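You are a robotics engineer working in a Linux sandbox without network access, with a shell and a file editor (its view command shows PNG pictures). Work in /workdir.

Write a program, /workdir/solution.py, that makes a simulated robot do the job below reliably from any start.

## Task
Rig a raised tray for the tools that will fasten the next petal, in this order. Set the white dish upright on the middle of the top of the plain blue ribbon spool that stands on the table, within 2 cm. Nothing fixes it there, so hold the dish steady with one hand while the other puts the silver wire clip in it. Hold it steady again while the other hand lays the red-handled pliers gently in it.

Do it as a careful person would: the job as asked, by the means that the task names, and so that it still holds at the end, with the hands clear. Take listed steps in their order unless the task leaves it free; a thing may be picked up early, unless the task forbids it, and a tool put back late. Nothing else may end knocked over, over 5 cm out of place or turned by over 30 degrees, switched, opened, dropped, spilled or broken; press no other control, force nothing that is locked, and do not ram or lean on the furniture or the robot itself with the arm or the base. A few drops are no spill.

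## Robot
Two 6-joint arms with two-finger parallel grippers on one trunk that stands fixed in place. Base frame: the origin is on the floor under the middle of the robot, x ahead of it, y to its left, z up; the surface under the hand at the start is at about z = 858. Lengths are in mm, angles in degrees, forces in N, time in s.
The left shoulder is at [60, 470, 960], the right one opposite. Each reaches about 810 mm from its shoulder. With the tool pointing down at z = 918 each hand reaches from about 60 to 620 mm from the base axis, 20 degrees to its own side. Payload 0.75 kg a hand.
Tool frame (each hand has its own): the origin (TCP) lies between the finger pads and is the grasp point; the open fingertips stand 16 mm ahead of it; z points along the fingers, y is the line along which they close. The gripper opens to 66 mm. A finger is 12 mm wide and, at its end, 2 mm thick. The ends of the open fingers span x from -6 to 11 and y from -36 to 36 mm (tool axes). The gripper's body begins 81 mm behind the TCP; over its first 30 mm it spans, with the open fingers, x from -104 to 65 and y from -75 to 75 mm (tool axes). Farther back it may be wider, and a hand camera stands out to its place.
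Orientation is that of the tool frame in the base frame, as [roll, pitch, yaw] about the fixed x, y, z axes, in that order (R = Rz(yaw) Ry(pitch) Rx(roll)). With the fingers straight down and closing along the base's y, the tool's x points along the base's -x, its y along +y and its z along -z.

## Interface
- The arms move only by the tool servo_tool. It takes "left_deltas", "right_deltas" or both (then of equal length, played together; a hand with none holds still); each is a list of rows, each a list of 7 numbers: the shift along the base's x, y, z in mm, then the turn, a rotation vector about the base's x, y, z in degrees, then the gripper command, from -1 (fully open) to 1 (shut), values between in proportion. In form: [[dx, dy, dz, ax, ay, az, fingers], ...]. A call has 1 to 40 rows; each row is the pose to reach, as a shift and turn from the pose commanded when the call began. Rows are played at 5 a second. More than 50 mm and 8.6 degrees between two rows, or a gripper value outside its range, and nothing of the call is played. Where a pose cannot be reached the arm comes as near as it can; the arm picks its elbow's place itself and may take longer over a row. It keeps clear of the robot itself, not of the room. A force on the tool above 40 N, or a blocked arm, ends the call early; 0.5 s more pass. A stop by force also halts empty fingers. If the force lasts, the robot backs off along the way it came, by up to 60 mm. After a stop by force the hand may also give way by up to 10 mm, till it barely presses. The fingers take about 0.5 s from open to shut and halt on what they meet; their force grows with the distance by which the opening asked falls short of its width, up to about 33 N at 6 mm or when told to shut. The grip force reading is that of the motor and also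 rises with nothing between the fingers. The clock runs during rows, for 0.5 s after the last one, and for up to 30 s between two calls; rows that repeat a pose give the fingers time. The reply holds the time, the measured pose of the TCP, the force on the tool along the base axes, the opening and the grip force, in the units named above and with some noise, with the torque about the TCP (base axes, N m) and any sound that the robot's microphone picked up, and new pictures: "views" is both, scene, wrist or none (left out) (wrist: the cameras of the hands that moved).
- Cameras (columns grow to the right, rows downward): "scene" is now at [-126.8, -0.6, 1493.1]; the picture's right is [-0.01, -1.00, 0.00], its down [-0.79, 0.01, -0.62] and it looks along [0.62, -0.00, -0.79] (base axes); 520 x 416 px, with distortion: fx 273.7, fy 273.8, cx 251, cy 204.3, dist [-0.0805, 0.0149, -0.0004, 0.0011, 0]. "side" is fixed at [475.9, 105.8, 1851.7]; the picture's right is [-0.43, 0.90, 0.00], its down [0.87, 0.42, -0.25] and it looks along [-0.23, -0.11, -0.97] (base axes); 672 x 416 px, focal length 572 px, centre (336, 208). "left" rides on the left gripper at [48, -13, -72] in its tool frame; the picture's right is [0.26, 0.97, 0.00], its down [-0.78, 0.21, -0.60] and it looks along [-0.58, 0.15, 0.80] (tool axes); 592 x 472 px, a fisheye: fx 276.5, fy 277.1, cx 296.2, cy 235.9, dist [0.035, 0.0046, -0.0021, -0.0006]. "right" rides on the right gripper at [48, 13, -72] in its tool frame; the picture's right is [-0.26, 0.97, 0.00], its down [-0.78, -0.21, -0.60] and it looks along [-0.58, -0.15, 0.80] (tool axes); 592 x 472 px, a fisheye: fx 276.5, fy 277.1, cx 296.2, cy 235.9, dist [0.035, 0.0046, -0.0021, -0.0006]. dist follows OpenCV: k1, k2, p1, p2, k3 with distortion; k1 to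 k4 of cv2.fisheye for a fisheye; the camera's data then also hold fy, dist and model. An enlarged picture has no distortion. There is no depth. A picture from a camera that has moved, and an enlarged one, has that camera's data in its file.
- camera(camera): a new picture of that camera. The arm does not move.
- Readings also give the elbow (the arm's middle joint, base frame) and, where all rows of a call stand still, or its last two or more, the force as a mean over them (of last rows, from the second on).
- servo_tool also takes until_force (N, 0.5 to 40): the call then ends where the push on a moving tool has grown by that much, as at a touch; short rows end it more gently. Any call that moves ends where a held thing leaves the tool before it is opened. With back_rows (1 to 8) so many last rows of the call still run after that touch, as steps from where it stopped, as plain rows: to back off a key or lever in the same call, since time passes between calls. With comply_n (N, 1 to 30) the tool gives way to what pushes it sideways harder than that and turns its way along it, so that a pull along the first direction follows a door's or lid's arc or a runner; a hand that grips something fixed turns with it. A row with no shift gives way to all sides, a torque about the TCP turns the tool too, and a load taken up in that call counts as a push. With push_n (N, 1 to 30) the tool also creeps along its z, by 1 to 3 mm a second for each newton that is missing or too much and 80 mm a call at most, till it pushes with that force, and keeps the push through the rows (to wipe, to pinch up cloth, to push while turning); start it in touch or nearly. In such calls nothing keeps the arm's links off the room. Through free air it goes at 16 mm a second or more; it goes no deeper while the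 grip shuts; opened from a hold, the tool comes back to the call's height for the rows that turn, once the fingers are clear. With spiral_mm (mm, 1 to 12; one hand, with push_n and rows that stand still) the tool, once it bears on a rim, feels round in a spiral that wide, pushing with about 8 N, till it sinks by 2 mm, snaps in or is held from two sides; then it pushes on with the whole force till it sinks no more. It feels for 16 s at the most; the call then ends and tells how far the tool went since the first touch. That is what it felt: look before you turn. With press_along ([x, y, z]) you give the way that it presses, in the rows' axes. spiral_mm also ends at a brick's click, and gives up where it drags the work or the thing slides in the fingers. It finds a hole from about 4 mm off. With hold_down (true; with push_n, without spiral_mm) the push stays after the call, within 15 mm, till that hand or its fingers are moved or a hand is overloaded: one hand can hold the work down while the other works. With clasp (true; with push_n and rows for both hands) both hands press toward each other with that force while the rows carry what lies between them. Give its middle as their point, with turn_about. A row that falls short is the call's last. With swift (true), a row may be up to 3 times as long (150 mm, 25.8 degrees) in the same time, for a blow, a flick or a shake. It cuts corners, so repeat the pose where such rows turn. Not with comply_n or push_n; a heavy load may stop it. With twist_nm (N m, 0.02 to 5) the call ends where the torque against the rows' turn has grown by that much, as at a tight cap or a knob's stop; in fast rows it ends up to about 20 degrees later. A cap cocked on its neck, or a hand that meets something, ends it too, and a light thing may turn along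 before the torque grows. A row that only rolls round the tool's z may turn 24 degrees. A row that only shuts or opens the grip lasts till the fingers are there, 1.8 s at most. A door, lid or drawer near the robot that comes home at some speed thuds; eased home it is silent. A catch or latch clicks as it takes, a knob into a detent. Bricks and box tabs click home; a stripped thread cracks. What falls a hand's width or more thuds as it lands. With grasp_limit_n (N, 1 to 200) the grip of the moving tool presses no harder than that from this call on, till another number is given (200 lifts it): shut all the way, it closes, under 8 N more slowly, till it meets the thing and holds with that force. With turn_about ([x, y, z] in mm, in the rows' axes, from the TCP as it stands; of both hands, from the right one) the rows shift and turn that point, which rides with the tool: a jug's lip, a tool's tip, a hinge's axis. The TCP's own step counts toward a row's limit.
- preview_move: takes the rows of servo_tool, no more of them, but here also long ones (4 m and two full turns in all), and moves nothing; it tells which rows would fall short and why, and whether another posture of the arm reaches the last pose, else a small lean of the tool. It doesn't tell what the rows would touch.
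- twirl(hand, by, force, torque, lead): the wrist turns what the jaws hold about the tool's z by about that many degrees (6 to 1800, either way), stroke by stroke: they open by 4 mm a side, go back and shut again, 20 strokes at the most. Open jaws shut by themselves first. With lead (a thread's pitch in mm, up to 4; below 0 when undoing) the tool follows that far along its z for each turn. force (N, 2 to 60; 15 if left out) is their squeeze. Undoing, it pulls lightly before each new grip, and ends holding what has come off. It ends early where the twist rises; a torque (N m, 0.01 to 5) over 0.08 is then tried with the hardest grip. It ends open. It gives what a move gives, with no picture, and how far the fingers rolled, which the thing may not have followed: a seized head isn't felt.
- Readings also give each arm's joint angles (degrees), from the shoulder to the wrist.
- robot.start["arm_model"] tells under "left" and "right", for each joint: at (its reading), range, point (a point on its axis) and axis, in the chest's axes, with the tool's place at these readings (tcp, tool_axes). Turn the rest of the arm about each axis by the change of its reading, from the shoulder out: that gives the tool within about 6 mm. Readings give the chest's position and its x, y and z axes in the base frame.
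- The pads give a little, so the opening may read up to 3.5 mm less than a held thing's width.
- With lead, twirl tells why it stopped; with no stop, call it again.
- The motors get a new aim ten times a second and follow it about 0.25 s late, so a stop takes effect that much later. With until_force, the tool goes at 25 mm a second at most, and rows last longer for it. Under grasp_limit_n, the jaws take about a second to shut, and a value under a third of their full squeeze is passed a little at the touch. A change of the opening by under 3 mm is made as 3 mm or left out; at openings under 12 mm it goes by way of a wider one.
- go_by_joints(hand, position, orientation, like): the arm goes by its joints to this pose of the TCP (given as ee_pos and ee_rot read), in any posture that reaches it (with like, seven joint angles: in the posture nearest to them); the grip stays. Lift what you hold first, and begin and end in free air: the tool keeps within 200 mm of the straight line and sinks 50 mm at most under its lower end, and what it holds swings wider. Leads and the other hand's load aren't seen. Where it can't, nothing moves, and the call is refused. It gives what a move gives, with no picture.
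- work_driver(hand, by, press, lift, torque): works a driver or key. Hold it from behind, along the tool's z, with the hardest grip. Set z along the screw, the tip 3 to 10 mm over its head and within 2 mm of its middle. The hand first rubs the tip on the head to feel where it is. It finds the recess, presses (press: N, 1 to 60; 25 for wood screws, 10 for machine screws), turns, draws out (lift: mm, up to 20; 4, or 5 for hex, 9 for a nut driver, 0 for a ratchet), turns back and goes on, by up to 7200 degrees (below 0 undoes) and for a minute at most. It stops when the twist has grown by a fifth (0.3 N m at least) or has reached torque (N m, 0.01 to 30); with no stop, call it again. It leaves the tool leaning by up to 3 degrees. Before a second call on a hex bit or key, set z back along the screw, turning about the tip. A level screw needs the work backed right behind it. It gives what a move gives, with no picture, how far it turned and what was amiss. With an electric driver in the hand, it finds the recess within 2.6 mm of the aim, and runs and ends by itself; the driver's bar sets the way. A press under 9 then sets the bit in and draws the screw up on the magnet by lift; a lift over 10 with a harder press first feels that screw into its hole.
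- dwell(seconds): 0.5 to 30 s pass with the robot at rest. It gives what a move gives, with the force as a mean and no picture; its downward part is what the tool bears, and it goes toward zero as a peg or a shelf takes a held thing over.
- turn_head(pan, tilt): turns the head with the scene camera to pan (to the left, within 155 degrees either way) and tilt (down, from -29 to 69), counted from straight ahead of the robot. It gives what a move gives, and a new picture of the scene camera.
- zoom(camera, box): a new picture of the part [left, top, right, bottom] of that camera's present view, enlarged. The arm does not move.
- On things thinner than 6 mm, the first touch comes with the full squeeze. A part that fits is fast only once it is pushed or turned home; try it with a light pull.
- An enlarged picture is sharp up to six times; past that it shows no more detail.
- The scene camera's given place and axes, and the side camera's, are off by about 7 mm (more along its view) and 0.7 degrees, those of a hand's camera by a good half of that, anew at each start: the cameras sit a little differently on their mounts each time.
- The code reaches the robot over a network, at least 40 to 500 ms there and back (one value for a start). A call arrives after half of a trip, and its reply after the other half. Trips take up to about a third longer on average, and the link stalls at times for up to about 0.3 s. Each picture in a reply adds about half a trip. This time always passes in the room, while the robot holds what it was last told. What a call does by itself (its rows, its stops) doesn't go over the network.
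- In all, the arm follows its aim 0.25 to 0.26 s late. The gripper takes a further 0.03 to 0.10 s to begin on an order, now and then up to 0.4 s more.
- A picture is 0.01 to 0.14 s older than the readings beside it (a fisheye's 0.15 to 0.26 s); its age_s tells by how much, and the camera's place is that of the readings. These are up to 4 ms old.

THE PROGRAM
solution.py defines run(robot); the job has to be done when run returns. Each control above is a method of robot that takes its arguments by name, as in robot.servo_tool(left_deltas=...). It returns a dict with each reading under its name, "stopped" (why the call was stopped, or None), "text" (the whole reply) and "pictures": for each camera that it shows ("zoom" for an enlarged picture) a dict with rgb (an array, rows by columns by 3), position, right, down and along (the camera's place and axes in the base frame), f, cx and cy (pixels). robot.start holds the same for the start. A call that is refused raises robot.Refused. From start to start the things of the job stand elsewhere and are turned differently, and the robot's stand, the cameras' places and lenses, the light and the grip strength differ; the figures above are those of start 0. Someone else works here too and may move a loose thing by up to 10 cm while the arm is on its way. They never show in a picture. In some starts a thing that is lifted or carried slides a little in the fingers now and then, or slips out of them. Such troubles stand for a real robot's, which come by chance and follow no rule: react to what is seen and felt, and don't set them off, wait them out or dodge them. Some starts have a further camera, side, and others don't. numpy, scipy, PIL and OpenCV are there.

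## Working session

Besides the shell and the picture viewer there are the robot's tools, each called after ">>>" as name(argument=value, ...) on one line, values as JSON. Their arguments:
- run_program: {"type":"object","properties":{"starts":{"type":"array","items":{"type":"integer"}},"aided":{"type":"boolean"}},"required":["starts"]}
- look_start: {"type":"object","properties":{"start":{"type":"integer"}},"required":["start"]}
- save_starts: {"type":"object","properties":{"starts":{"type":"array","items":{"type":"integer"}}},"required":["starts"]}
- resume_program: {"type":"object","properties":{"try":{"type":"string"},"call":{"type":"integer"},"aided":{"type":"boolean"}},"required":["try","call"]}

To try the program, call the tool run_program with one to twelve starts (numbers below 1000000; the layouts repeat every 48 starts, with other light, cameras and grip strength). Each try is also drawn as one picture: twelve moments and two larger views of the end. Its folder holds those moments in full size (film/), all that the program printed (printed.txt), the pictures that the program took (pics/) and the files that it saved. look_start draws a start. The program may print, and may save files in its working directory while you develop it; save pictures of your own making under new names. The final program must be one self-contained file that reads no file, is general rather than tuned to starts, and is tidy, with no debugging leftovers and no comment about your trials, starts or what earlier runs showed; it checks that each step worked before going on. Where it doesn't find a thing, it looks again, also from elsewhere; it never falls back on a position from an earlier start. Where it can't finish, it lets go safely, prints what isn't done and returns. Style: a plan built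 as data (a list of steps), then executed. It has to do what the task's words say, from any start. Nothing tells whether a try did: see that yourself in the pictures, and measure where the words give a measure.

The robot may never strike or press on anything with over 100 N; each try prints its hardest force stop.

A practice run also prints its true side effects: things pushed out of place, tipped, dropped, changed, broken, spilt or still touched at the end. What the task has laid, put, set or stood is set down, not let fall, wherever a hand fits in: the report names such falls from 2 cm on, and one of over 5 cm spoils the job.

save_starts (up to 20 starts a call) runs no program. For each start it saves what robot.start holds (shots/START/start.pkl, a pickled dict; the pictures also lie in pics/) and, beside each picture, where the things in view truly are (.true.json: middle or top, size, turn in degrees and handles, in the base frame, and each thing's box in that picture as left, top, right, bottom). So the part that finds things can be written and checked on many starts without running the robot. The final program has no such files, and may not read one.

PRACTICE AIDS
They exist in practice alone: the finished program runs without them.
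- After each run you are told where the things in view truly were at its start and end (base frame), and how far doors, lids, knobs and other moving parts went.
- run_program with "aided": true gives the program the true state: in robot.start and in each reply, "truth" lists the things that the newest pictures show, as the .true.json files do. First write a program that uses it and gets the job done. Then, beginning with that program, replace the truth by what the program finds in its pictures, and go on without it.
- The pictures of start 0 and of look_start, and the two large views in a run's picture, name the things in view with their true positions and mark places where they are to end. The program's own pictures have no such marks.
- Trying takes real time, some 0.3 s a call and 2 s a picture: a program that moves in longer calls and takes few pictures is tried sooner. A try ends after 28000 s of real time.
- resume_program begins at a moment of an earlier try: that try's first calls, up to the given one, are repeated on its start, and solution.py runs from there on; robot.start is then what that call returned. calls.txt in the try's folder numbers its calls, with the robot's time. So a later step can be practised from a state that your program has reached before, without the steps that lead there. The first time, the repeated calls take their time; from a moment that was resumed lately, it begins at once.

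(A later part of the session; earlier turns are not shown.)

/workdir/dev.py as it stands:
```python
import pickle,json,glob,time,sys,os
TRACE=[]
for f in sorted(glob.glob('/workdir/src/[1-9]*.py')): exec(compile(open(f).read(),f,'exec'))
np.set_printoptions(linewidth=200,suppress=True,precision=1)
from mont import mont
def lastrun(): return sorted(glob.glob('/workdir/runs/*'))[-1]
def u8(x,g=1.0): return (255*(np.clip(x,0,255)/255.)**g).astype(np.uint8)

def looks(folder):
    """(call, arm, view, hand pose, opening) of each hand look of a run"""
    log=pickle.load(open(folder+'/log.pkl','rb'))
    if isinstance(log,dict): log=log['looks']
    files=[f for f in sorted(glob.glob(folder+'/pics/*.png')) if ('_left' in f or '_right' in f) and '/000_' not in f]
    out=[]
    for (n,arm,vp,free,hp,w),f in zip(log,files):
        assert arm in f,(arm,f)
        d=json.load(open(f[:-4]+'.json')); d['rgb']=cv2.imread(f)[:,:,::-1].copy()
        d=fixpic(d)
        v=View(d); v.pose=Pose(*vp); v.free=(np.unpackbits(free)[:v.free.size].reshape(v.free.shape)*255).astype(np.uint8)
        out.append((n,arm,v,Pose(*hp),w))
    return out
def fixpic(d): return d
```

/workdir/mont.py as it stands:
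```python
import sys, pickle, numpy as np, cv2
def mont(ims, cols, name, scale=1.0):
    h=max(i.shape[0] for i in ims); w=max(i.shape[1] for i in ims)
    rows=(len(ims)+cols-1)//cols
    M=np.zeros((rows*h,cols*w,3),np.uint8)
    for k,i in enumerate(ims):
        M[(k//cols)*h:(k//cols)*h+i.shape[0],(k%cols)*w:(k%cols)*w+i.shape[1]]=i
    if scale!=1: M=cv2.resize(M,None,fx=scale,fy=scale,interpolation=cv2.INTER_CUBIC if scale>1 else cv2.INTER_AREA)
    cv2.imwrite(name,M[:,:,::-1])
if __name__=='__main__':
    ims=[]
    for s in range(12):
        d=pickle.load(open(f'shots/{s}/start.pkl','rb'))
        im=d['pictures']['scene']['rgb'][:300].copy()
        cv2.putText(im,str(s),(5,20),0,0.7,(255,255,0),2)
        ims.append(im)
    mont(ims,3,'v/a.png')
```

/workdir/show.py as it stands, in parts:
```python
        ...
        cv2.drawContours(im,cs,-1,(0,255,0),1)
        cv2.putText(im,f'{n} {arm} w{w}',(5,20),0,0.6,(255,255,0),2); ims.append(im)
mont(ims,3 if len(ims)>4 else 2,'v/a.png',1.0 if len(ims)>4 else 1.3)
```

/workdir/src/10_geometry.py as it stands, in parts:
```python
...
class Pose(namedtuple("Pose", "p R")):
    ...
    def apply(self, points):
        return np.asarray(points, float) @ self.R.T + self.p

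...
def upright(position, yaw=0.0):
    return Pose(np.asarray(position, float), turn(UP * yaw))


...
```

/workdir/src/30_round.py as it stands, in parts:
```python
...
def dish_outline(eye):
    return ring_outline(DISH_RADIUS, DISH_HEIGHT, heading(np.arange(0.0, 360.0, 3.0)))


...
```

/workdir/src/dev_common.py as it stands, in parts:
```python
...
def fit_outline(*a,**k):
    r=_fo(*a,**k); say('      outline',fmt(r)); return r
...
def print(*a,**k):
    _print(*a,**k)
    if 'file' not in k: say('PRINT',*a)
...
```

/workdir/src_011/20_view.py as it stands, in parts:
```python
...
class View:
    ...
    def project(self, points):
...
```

View /workdir/v/b.png

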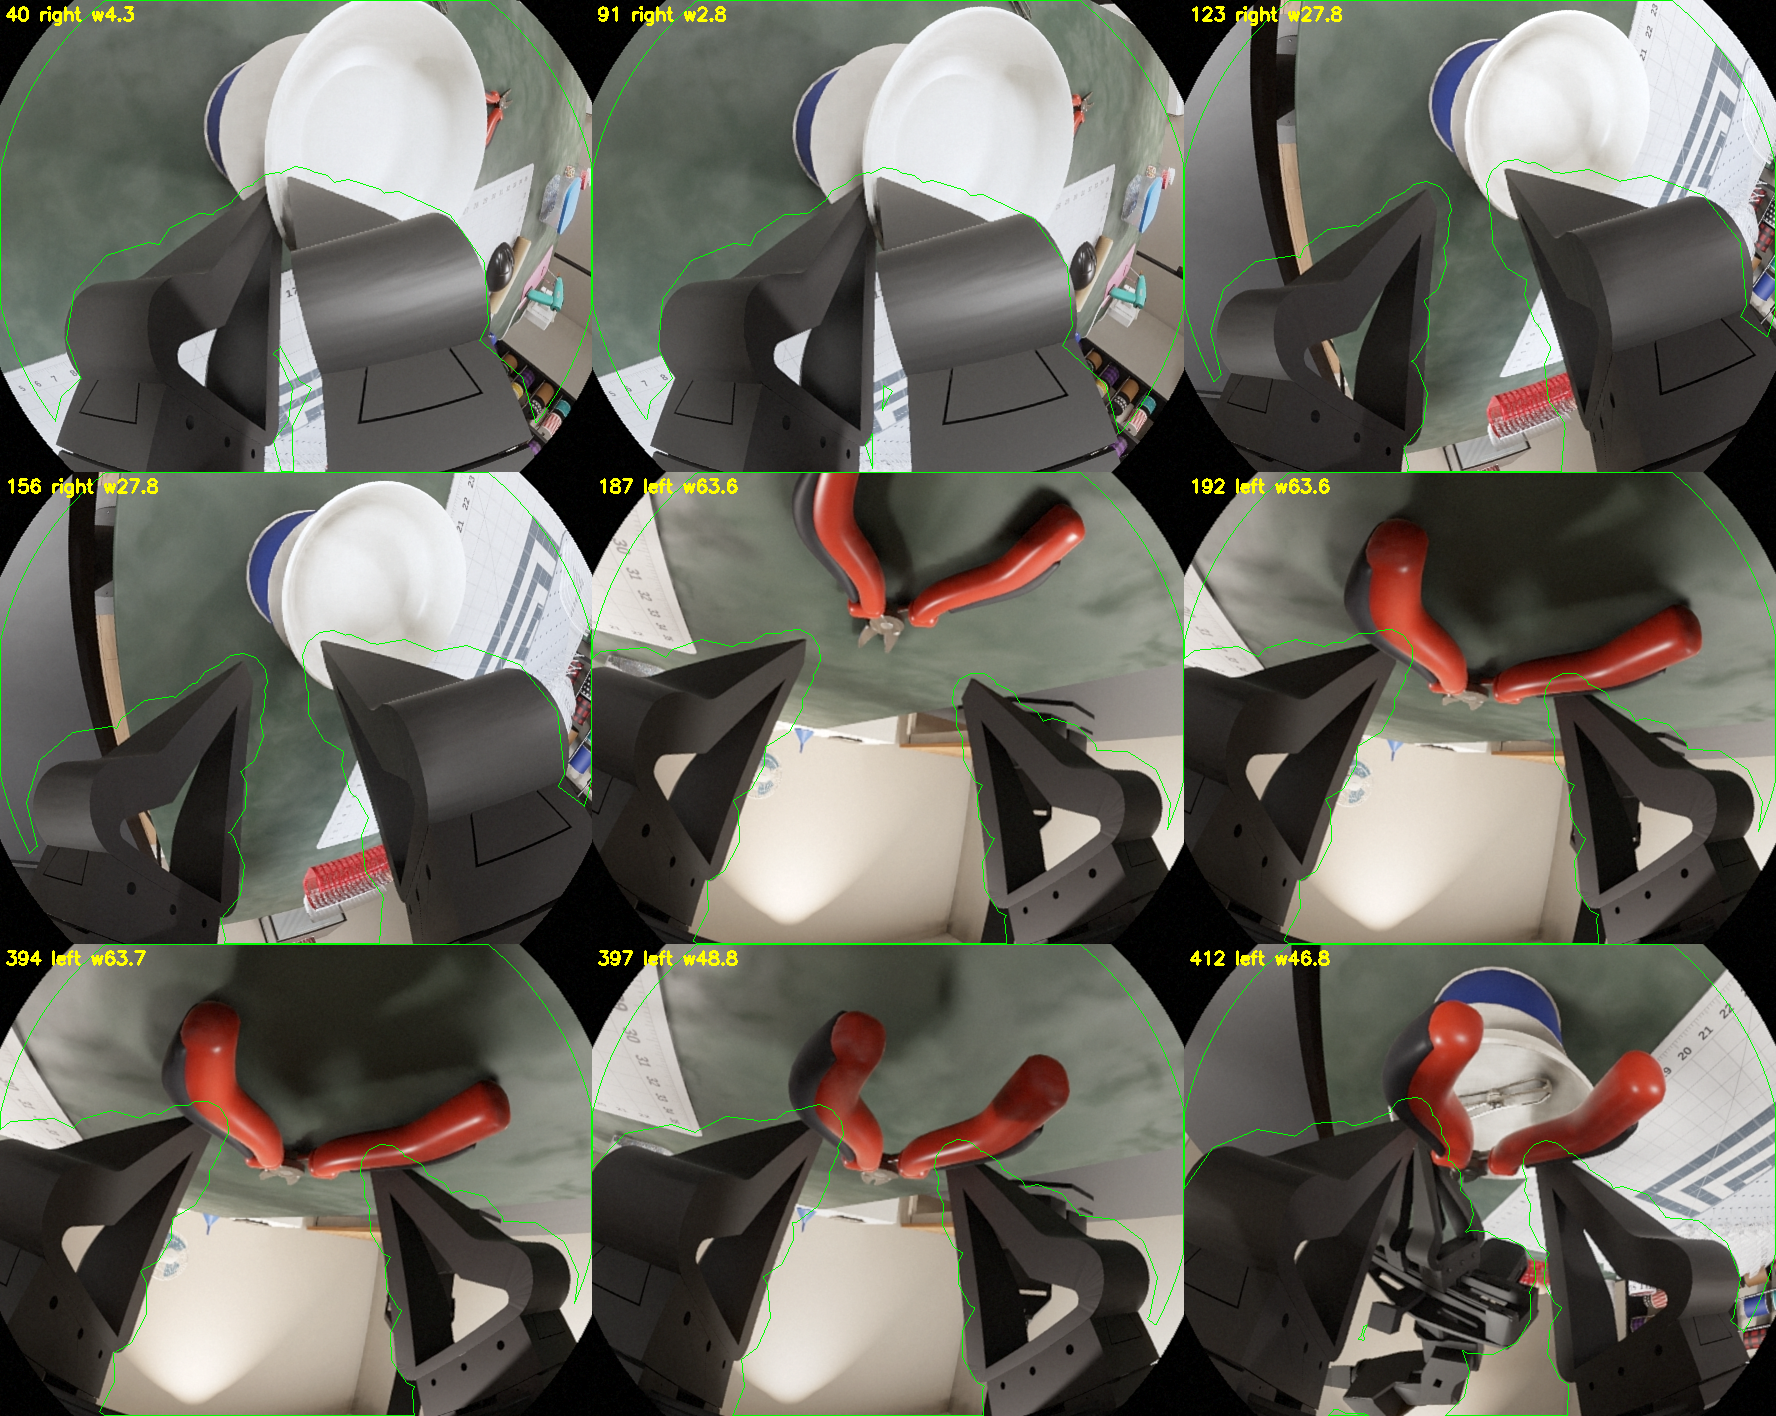

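View /workdir/v/a.png

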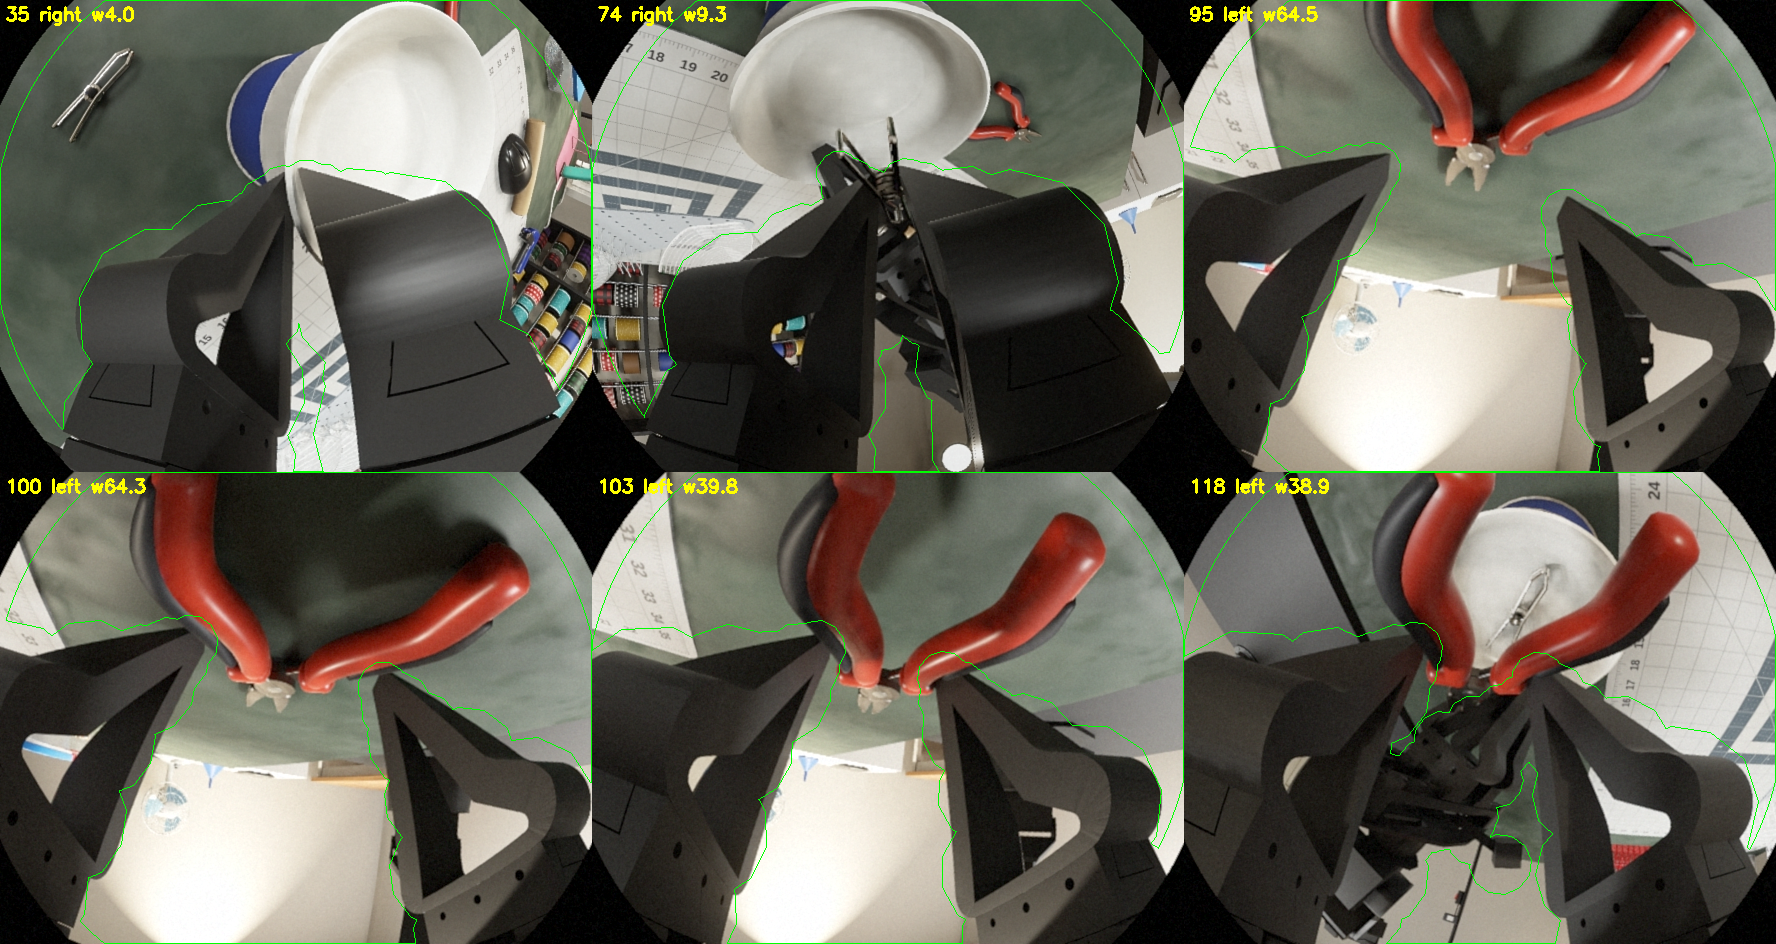

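```bash
cd /workdir; grep -E "^ *(40|123|156|158|400|402|412) " runs/013_start0/dev.txt | grep -E "outline|find_|follow" | cut -c1-120;  grep -E "^ *(35|74|118) " runs/013_start22/dev.txt | grep -E "outline|find_|follow" | cut -c1-120
cat > crop.py <<'EOF'
from dev import *
ims=[]
for a in sys.argv[1:]:
    f,ns=a.split(':')
    for n,arm,v,hp,w in looks(glob.glob('runs/'+f)[0]):
        if str(n) in ns.split(','):
            im=cv2.resize(u8(v.rgb[:260,130:530],1.6),None,fx=2,fy=2,interpolation=cv2.INTER_CUBIC)
            cv2.putText(im,f'{n} {arm} w{w}',(5,20),0,0.6,(255,255,0),2); ims.append(im)
mont(ims,2,'v/a.png')
EOF
python3 crop.py 013_start0:123,158,400,402 013_start22:35,109
```

```text
 40   105       outline (<[385.1  42.7 945.4] y-0 t0.2>, 0.78)
 40   105       outline (<[385.1  42.7 945.5] y-0 t0.2>, 0.78)
 40   105       outline (<[385.1  42.7 945.5] y-0 t0.2>, 0.78)
 40   105       outline (<[385.2  42.7 945.5] y-0 t0.2>, 0.78)
 40   105       outline (<[385.4  32.1 950.2] y-0 t3.3>, 0.51)
 40   105     follow_dish = <[385.1  42.7 945.4] y-0 t0.2> 
 40   105     find_covered_spool = None 
123   328       outline (<[414.8  59.2 921. ] y0 t8.0>, 0.59)
123   328       outline (<[384.2  66.7 926.9] y0 t25.9>, 0.49)
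123   328       outline (<[368.4  28.6 920.4] y-0 t12.9>, 0.25)
123   328       outline (<[380.8  31.8 924.8] y-1 t13.5>, 0.32)
123   328     find_dish = <[414.8  59.2 921. ] y0 t8.0> 
156   424       outline (<[406.9  56.7 926.2] y0 t6.6>, 0.66)
156   424       outline (<[388.8  50.8 939.9] y-0 t5.0>, 0.94)
156   424       outline (<[360.3  28.8 931. ] y-0 t9.5>, 0.22)
156   424       outline (<[380.7  73.  931.8] y-3 t39.0>, 0.42)
156   424     find_dish = <[388.8  50.8 939.9] y-0 t5.0> 
158   428       outline (<[383.2  48.  926.5] y-0 t0.4>, 0.99)
158   428       outline (<[382.7  96.8 974.6] y-0 t27.0>, 0.59)
158   428     find_dish = <[383.2  48.  926.5] y-0 t0.4> 
400  1028       outline (<[381.5  30.4 917.5] y-0 t6.9>, 0.74)
400  1028       outline (<[382.   31.7 917. ] y-0 t6.9>, 0.77)
400  1028       outline (<[373.   33.7 947.5] y-1 t16.4>, 0.33)
400  1028       outline (<[346.6  17.7 919.1] y-0 t7.4>, 0.24)
400  1028     find_dish = <[382.   31.7 917. ] y-0 t6.9> 
402  1031       outline (<[383.6  44.8 925.6] y0 t2.6>, 0.74)
402  1031       outline (<[355.6  30.4 946.6] y0 t15.3>, 0.22)
402  1031       outline (<[351.6  27.5 921.7] y-0 t11.1>, 0.22)
402  1031       outline (<[408.   73.3 891.9] y-2 t33.6>, 0.58)
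402  1031     find_dish = <[383.6  44.8 925.6] y0 t2.6> 
412  1072       outline (<[385.1  34.7 902.1] y0 t2.9>, 0.27)
412  1072       outline (<[369.8  59.9 964.9] y-0 t3.2>, 0.23)
412  1072       outline (<[382.   36.7 872.5] y0 t13.3>, 0.37)
412  1072       outline (<[381.5  34.5 903.2] y-0 t4.8>, 0.27)
412  1072       outline (<[394.   36.2 922.2] y0 t1.6>, 0.21)
412  1072     follow_dish = None 
 35    80       outline (<[442.2  83.7 950.9] y-12 t6.4>, 0.44)
 35    80       outline (<[444.6  91.7 946.5] y-12 t8.1>, 0.36)
 35    80       outline (<[442.5  85.1 949.8] y-12 t6.0>, 0.44)
 35    80       outline (<[439.3  76.2 954.9] y-12 t5.3>, 0.31)
 35    80       outline (<[437.7  68.3 960.5] y-12 t7.4>, 0.29)
 35    80     follow_dish = None 
 35    80       outline (<[444.1  96.6 857.7] y-0 t1.4>, 1.00)
 35    80     find_covered_spool = <[444.1  96.6 857.7] y-0 t1.4> 
 74   171       outline (<[440.1  94.1 925.8] y0 t3.9>, 0.58)
 74   171       outline (<[443.9  92.6 920.1] y-0 t2.4>, 0.86)
 74   171       outline (<[437.3  97.4 933.7] y1 t10.8>, 0.45)
 74   171       outline (<[429.7  87.8 930.7] y-0 t8.2>, 0.61)
 74   171       outline (<[443.9  92.7 920.1] y-0 t2.4>, 0.86)
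 74   171     follow_dish = <[443.9  92.6 920.1] y-0 t2.4> 
118   303       outline (<[446.7 102.  916.3] y-0 t3.9>, 0.29)
118   303       outline (<[446.5 100.9 924. ] y-0 t1.1>, 0.24)
118   303       outline (<[446.6 100.7 923.9] y-0 t1.2>, 0.24)
118   303       outline (<[413.8 116.2 937.5] y-0 t1.9>, 0.10)
118   303       outline (<[ 447.1  110.9 1019.3] y0 t4.6>, 0.05)
118   303     follow_dish = None 
```

View /workdir/v/a.png

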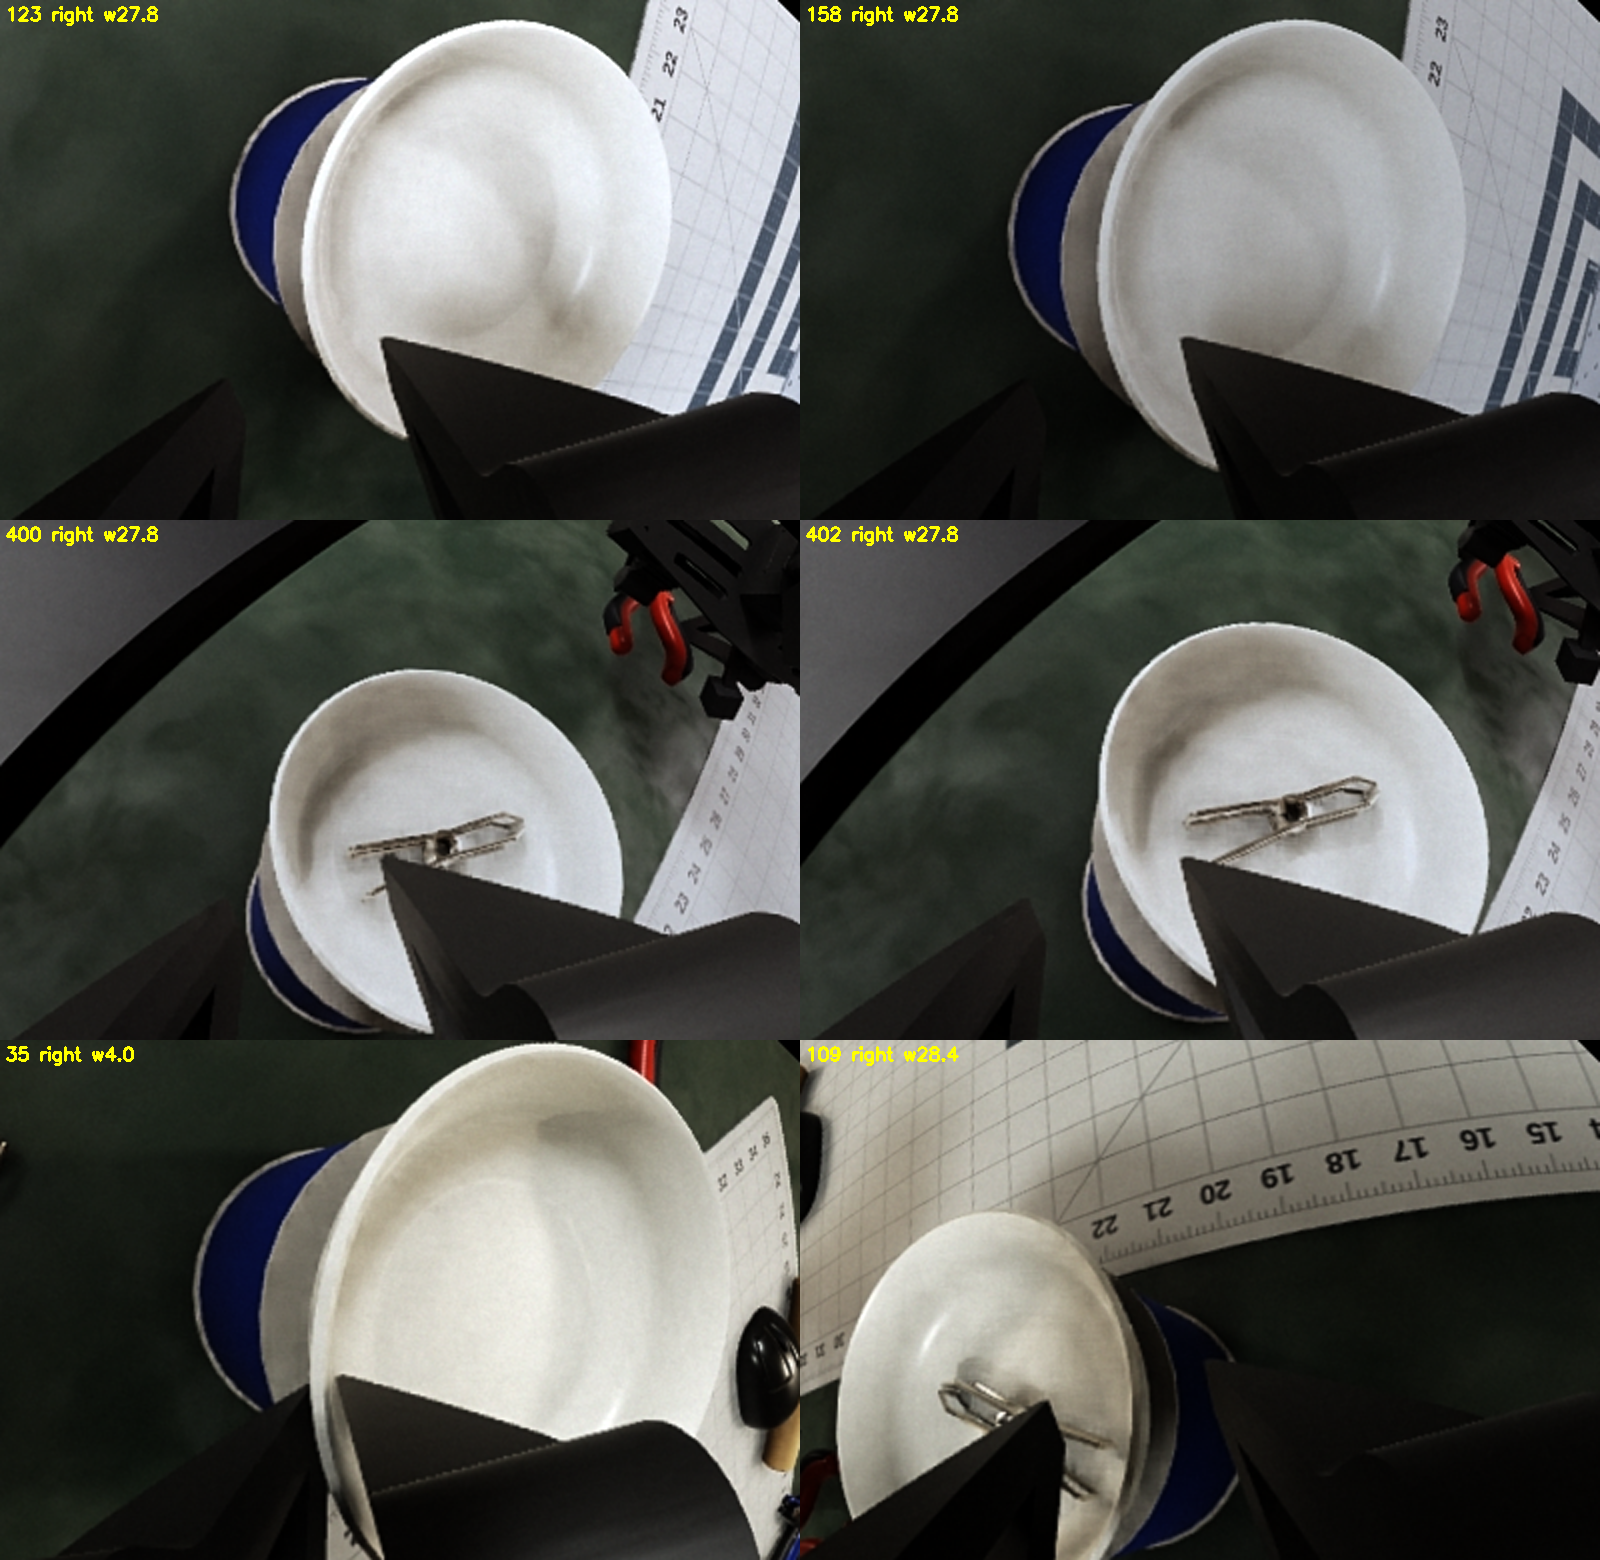

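```bash
cd /workdir; cat > t7.py <<'EOF'
from dev import *
L={n:(v,hp) for n,arm,v,hp,w in looks('runs/013_start0')}
ims=[]
for n,g in ((158,[383.2,48,926.5]),(402,[384.4,47.5,926]),(400,[382,31.7,917]),(30,[401.9,-258.2,858.3])):
    v=L[n][0]
    for slack in (4.,):
        p,s=fit_outline(v,upright(g),dish_outline,slack)
        for k in range(3):
            p2,s2=fit_outline(v,p,dish_outline,slack); print(n,p.p,p.tilt,s,'->',p2.p,p2.tilt,s2); p,s=p2,s2
    im=cv2.resize(u8(v.rgb,1.3),None,fx=3,fy=3,interpolation=cv2.INTER_CUBIC)
    for q in v.project(p.apply(dish_outline(0)[:,0])): cv2.circle(im,tuple(int(round(x)) for x in (q+.5)*3-.5),1,(255,0,0),-1)
    ims.append(im[:800,600:1450])
mont(ims,2,'v/a.png')
EOF
python3 t7.py
```

```text
158 [383.2  48.  926.4] 0.3321778510367673 0.9875 -> [383.2  48.  926.5] 0.35840063157667573 0.9875
158 [383.2  48.  926.5] 0.35840063157667573 0.9875 -> [383.2  48.  926.5] 0.36012951009719335 0.9875
158 [383.2  48.  926.5] 0.36012951009719335 0.9875 -> [383.1  47.9 926.5] 0.37951855816065605 0.9875
402 [383.5  45.2 925.2] 2.871293443342365 0.7564102564102564 -> [383.5  45.2 925.1] 2.9907766839150165 0.7948717948717948
402 [383.5  45.2 925.1] 2.9907766839150165 0.7948717948717948 -> [383.6  45.1 925.3] 2.7911373071636474 0.782051282051282
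402 [383.6  45.1 925.3] 2.7911373071636474 0.782051282051282 -> [383.6  45.1 925.2] 2.874655314484157 0.7692307692307693
400 [381.6  30.3 917.8] 7.08853956651362 0.782051282051282 -> [381.5  30.4 917.6] 7.040831006225064 0.7564102564102564
400 [381.5  30.4 917.6] 7.040831006225064 0.7564102564102564 -> [381.7  29.8 918.4] 7.4449615944194685 0.7564102564102564
400 [381.7  29.8 918.4] 7.4449615944194685 0.7564102564102564 -> [381.7  29.7 918.5] 7.472307408648845 0.7692307692307693
30 [ 401.9 -258.2  858.3] 0.25410942255764973 1.0 -> [ 401.9 -258.2  858.2] 0.27742688119362774 1.0
30 [ 401.9 -258.2  858.2] 0.27742688119362774 1.0 -> [ 401.9 -258.2  858.3] 0.27368660301418074 1.0
30 [ 401.9 -258.2  858.3] 0.27368660301418074 1.0 -> [ 401.9 -258.2  858.3] 0.27915450357942734 1.0
```

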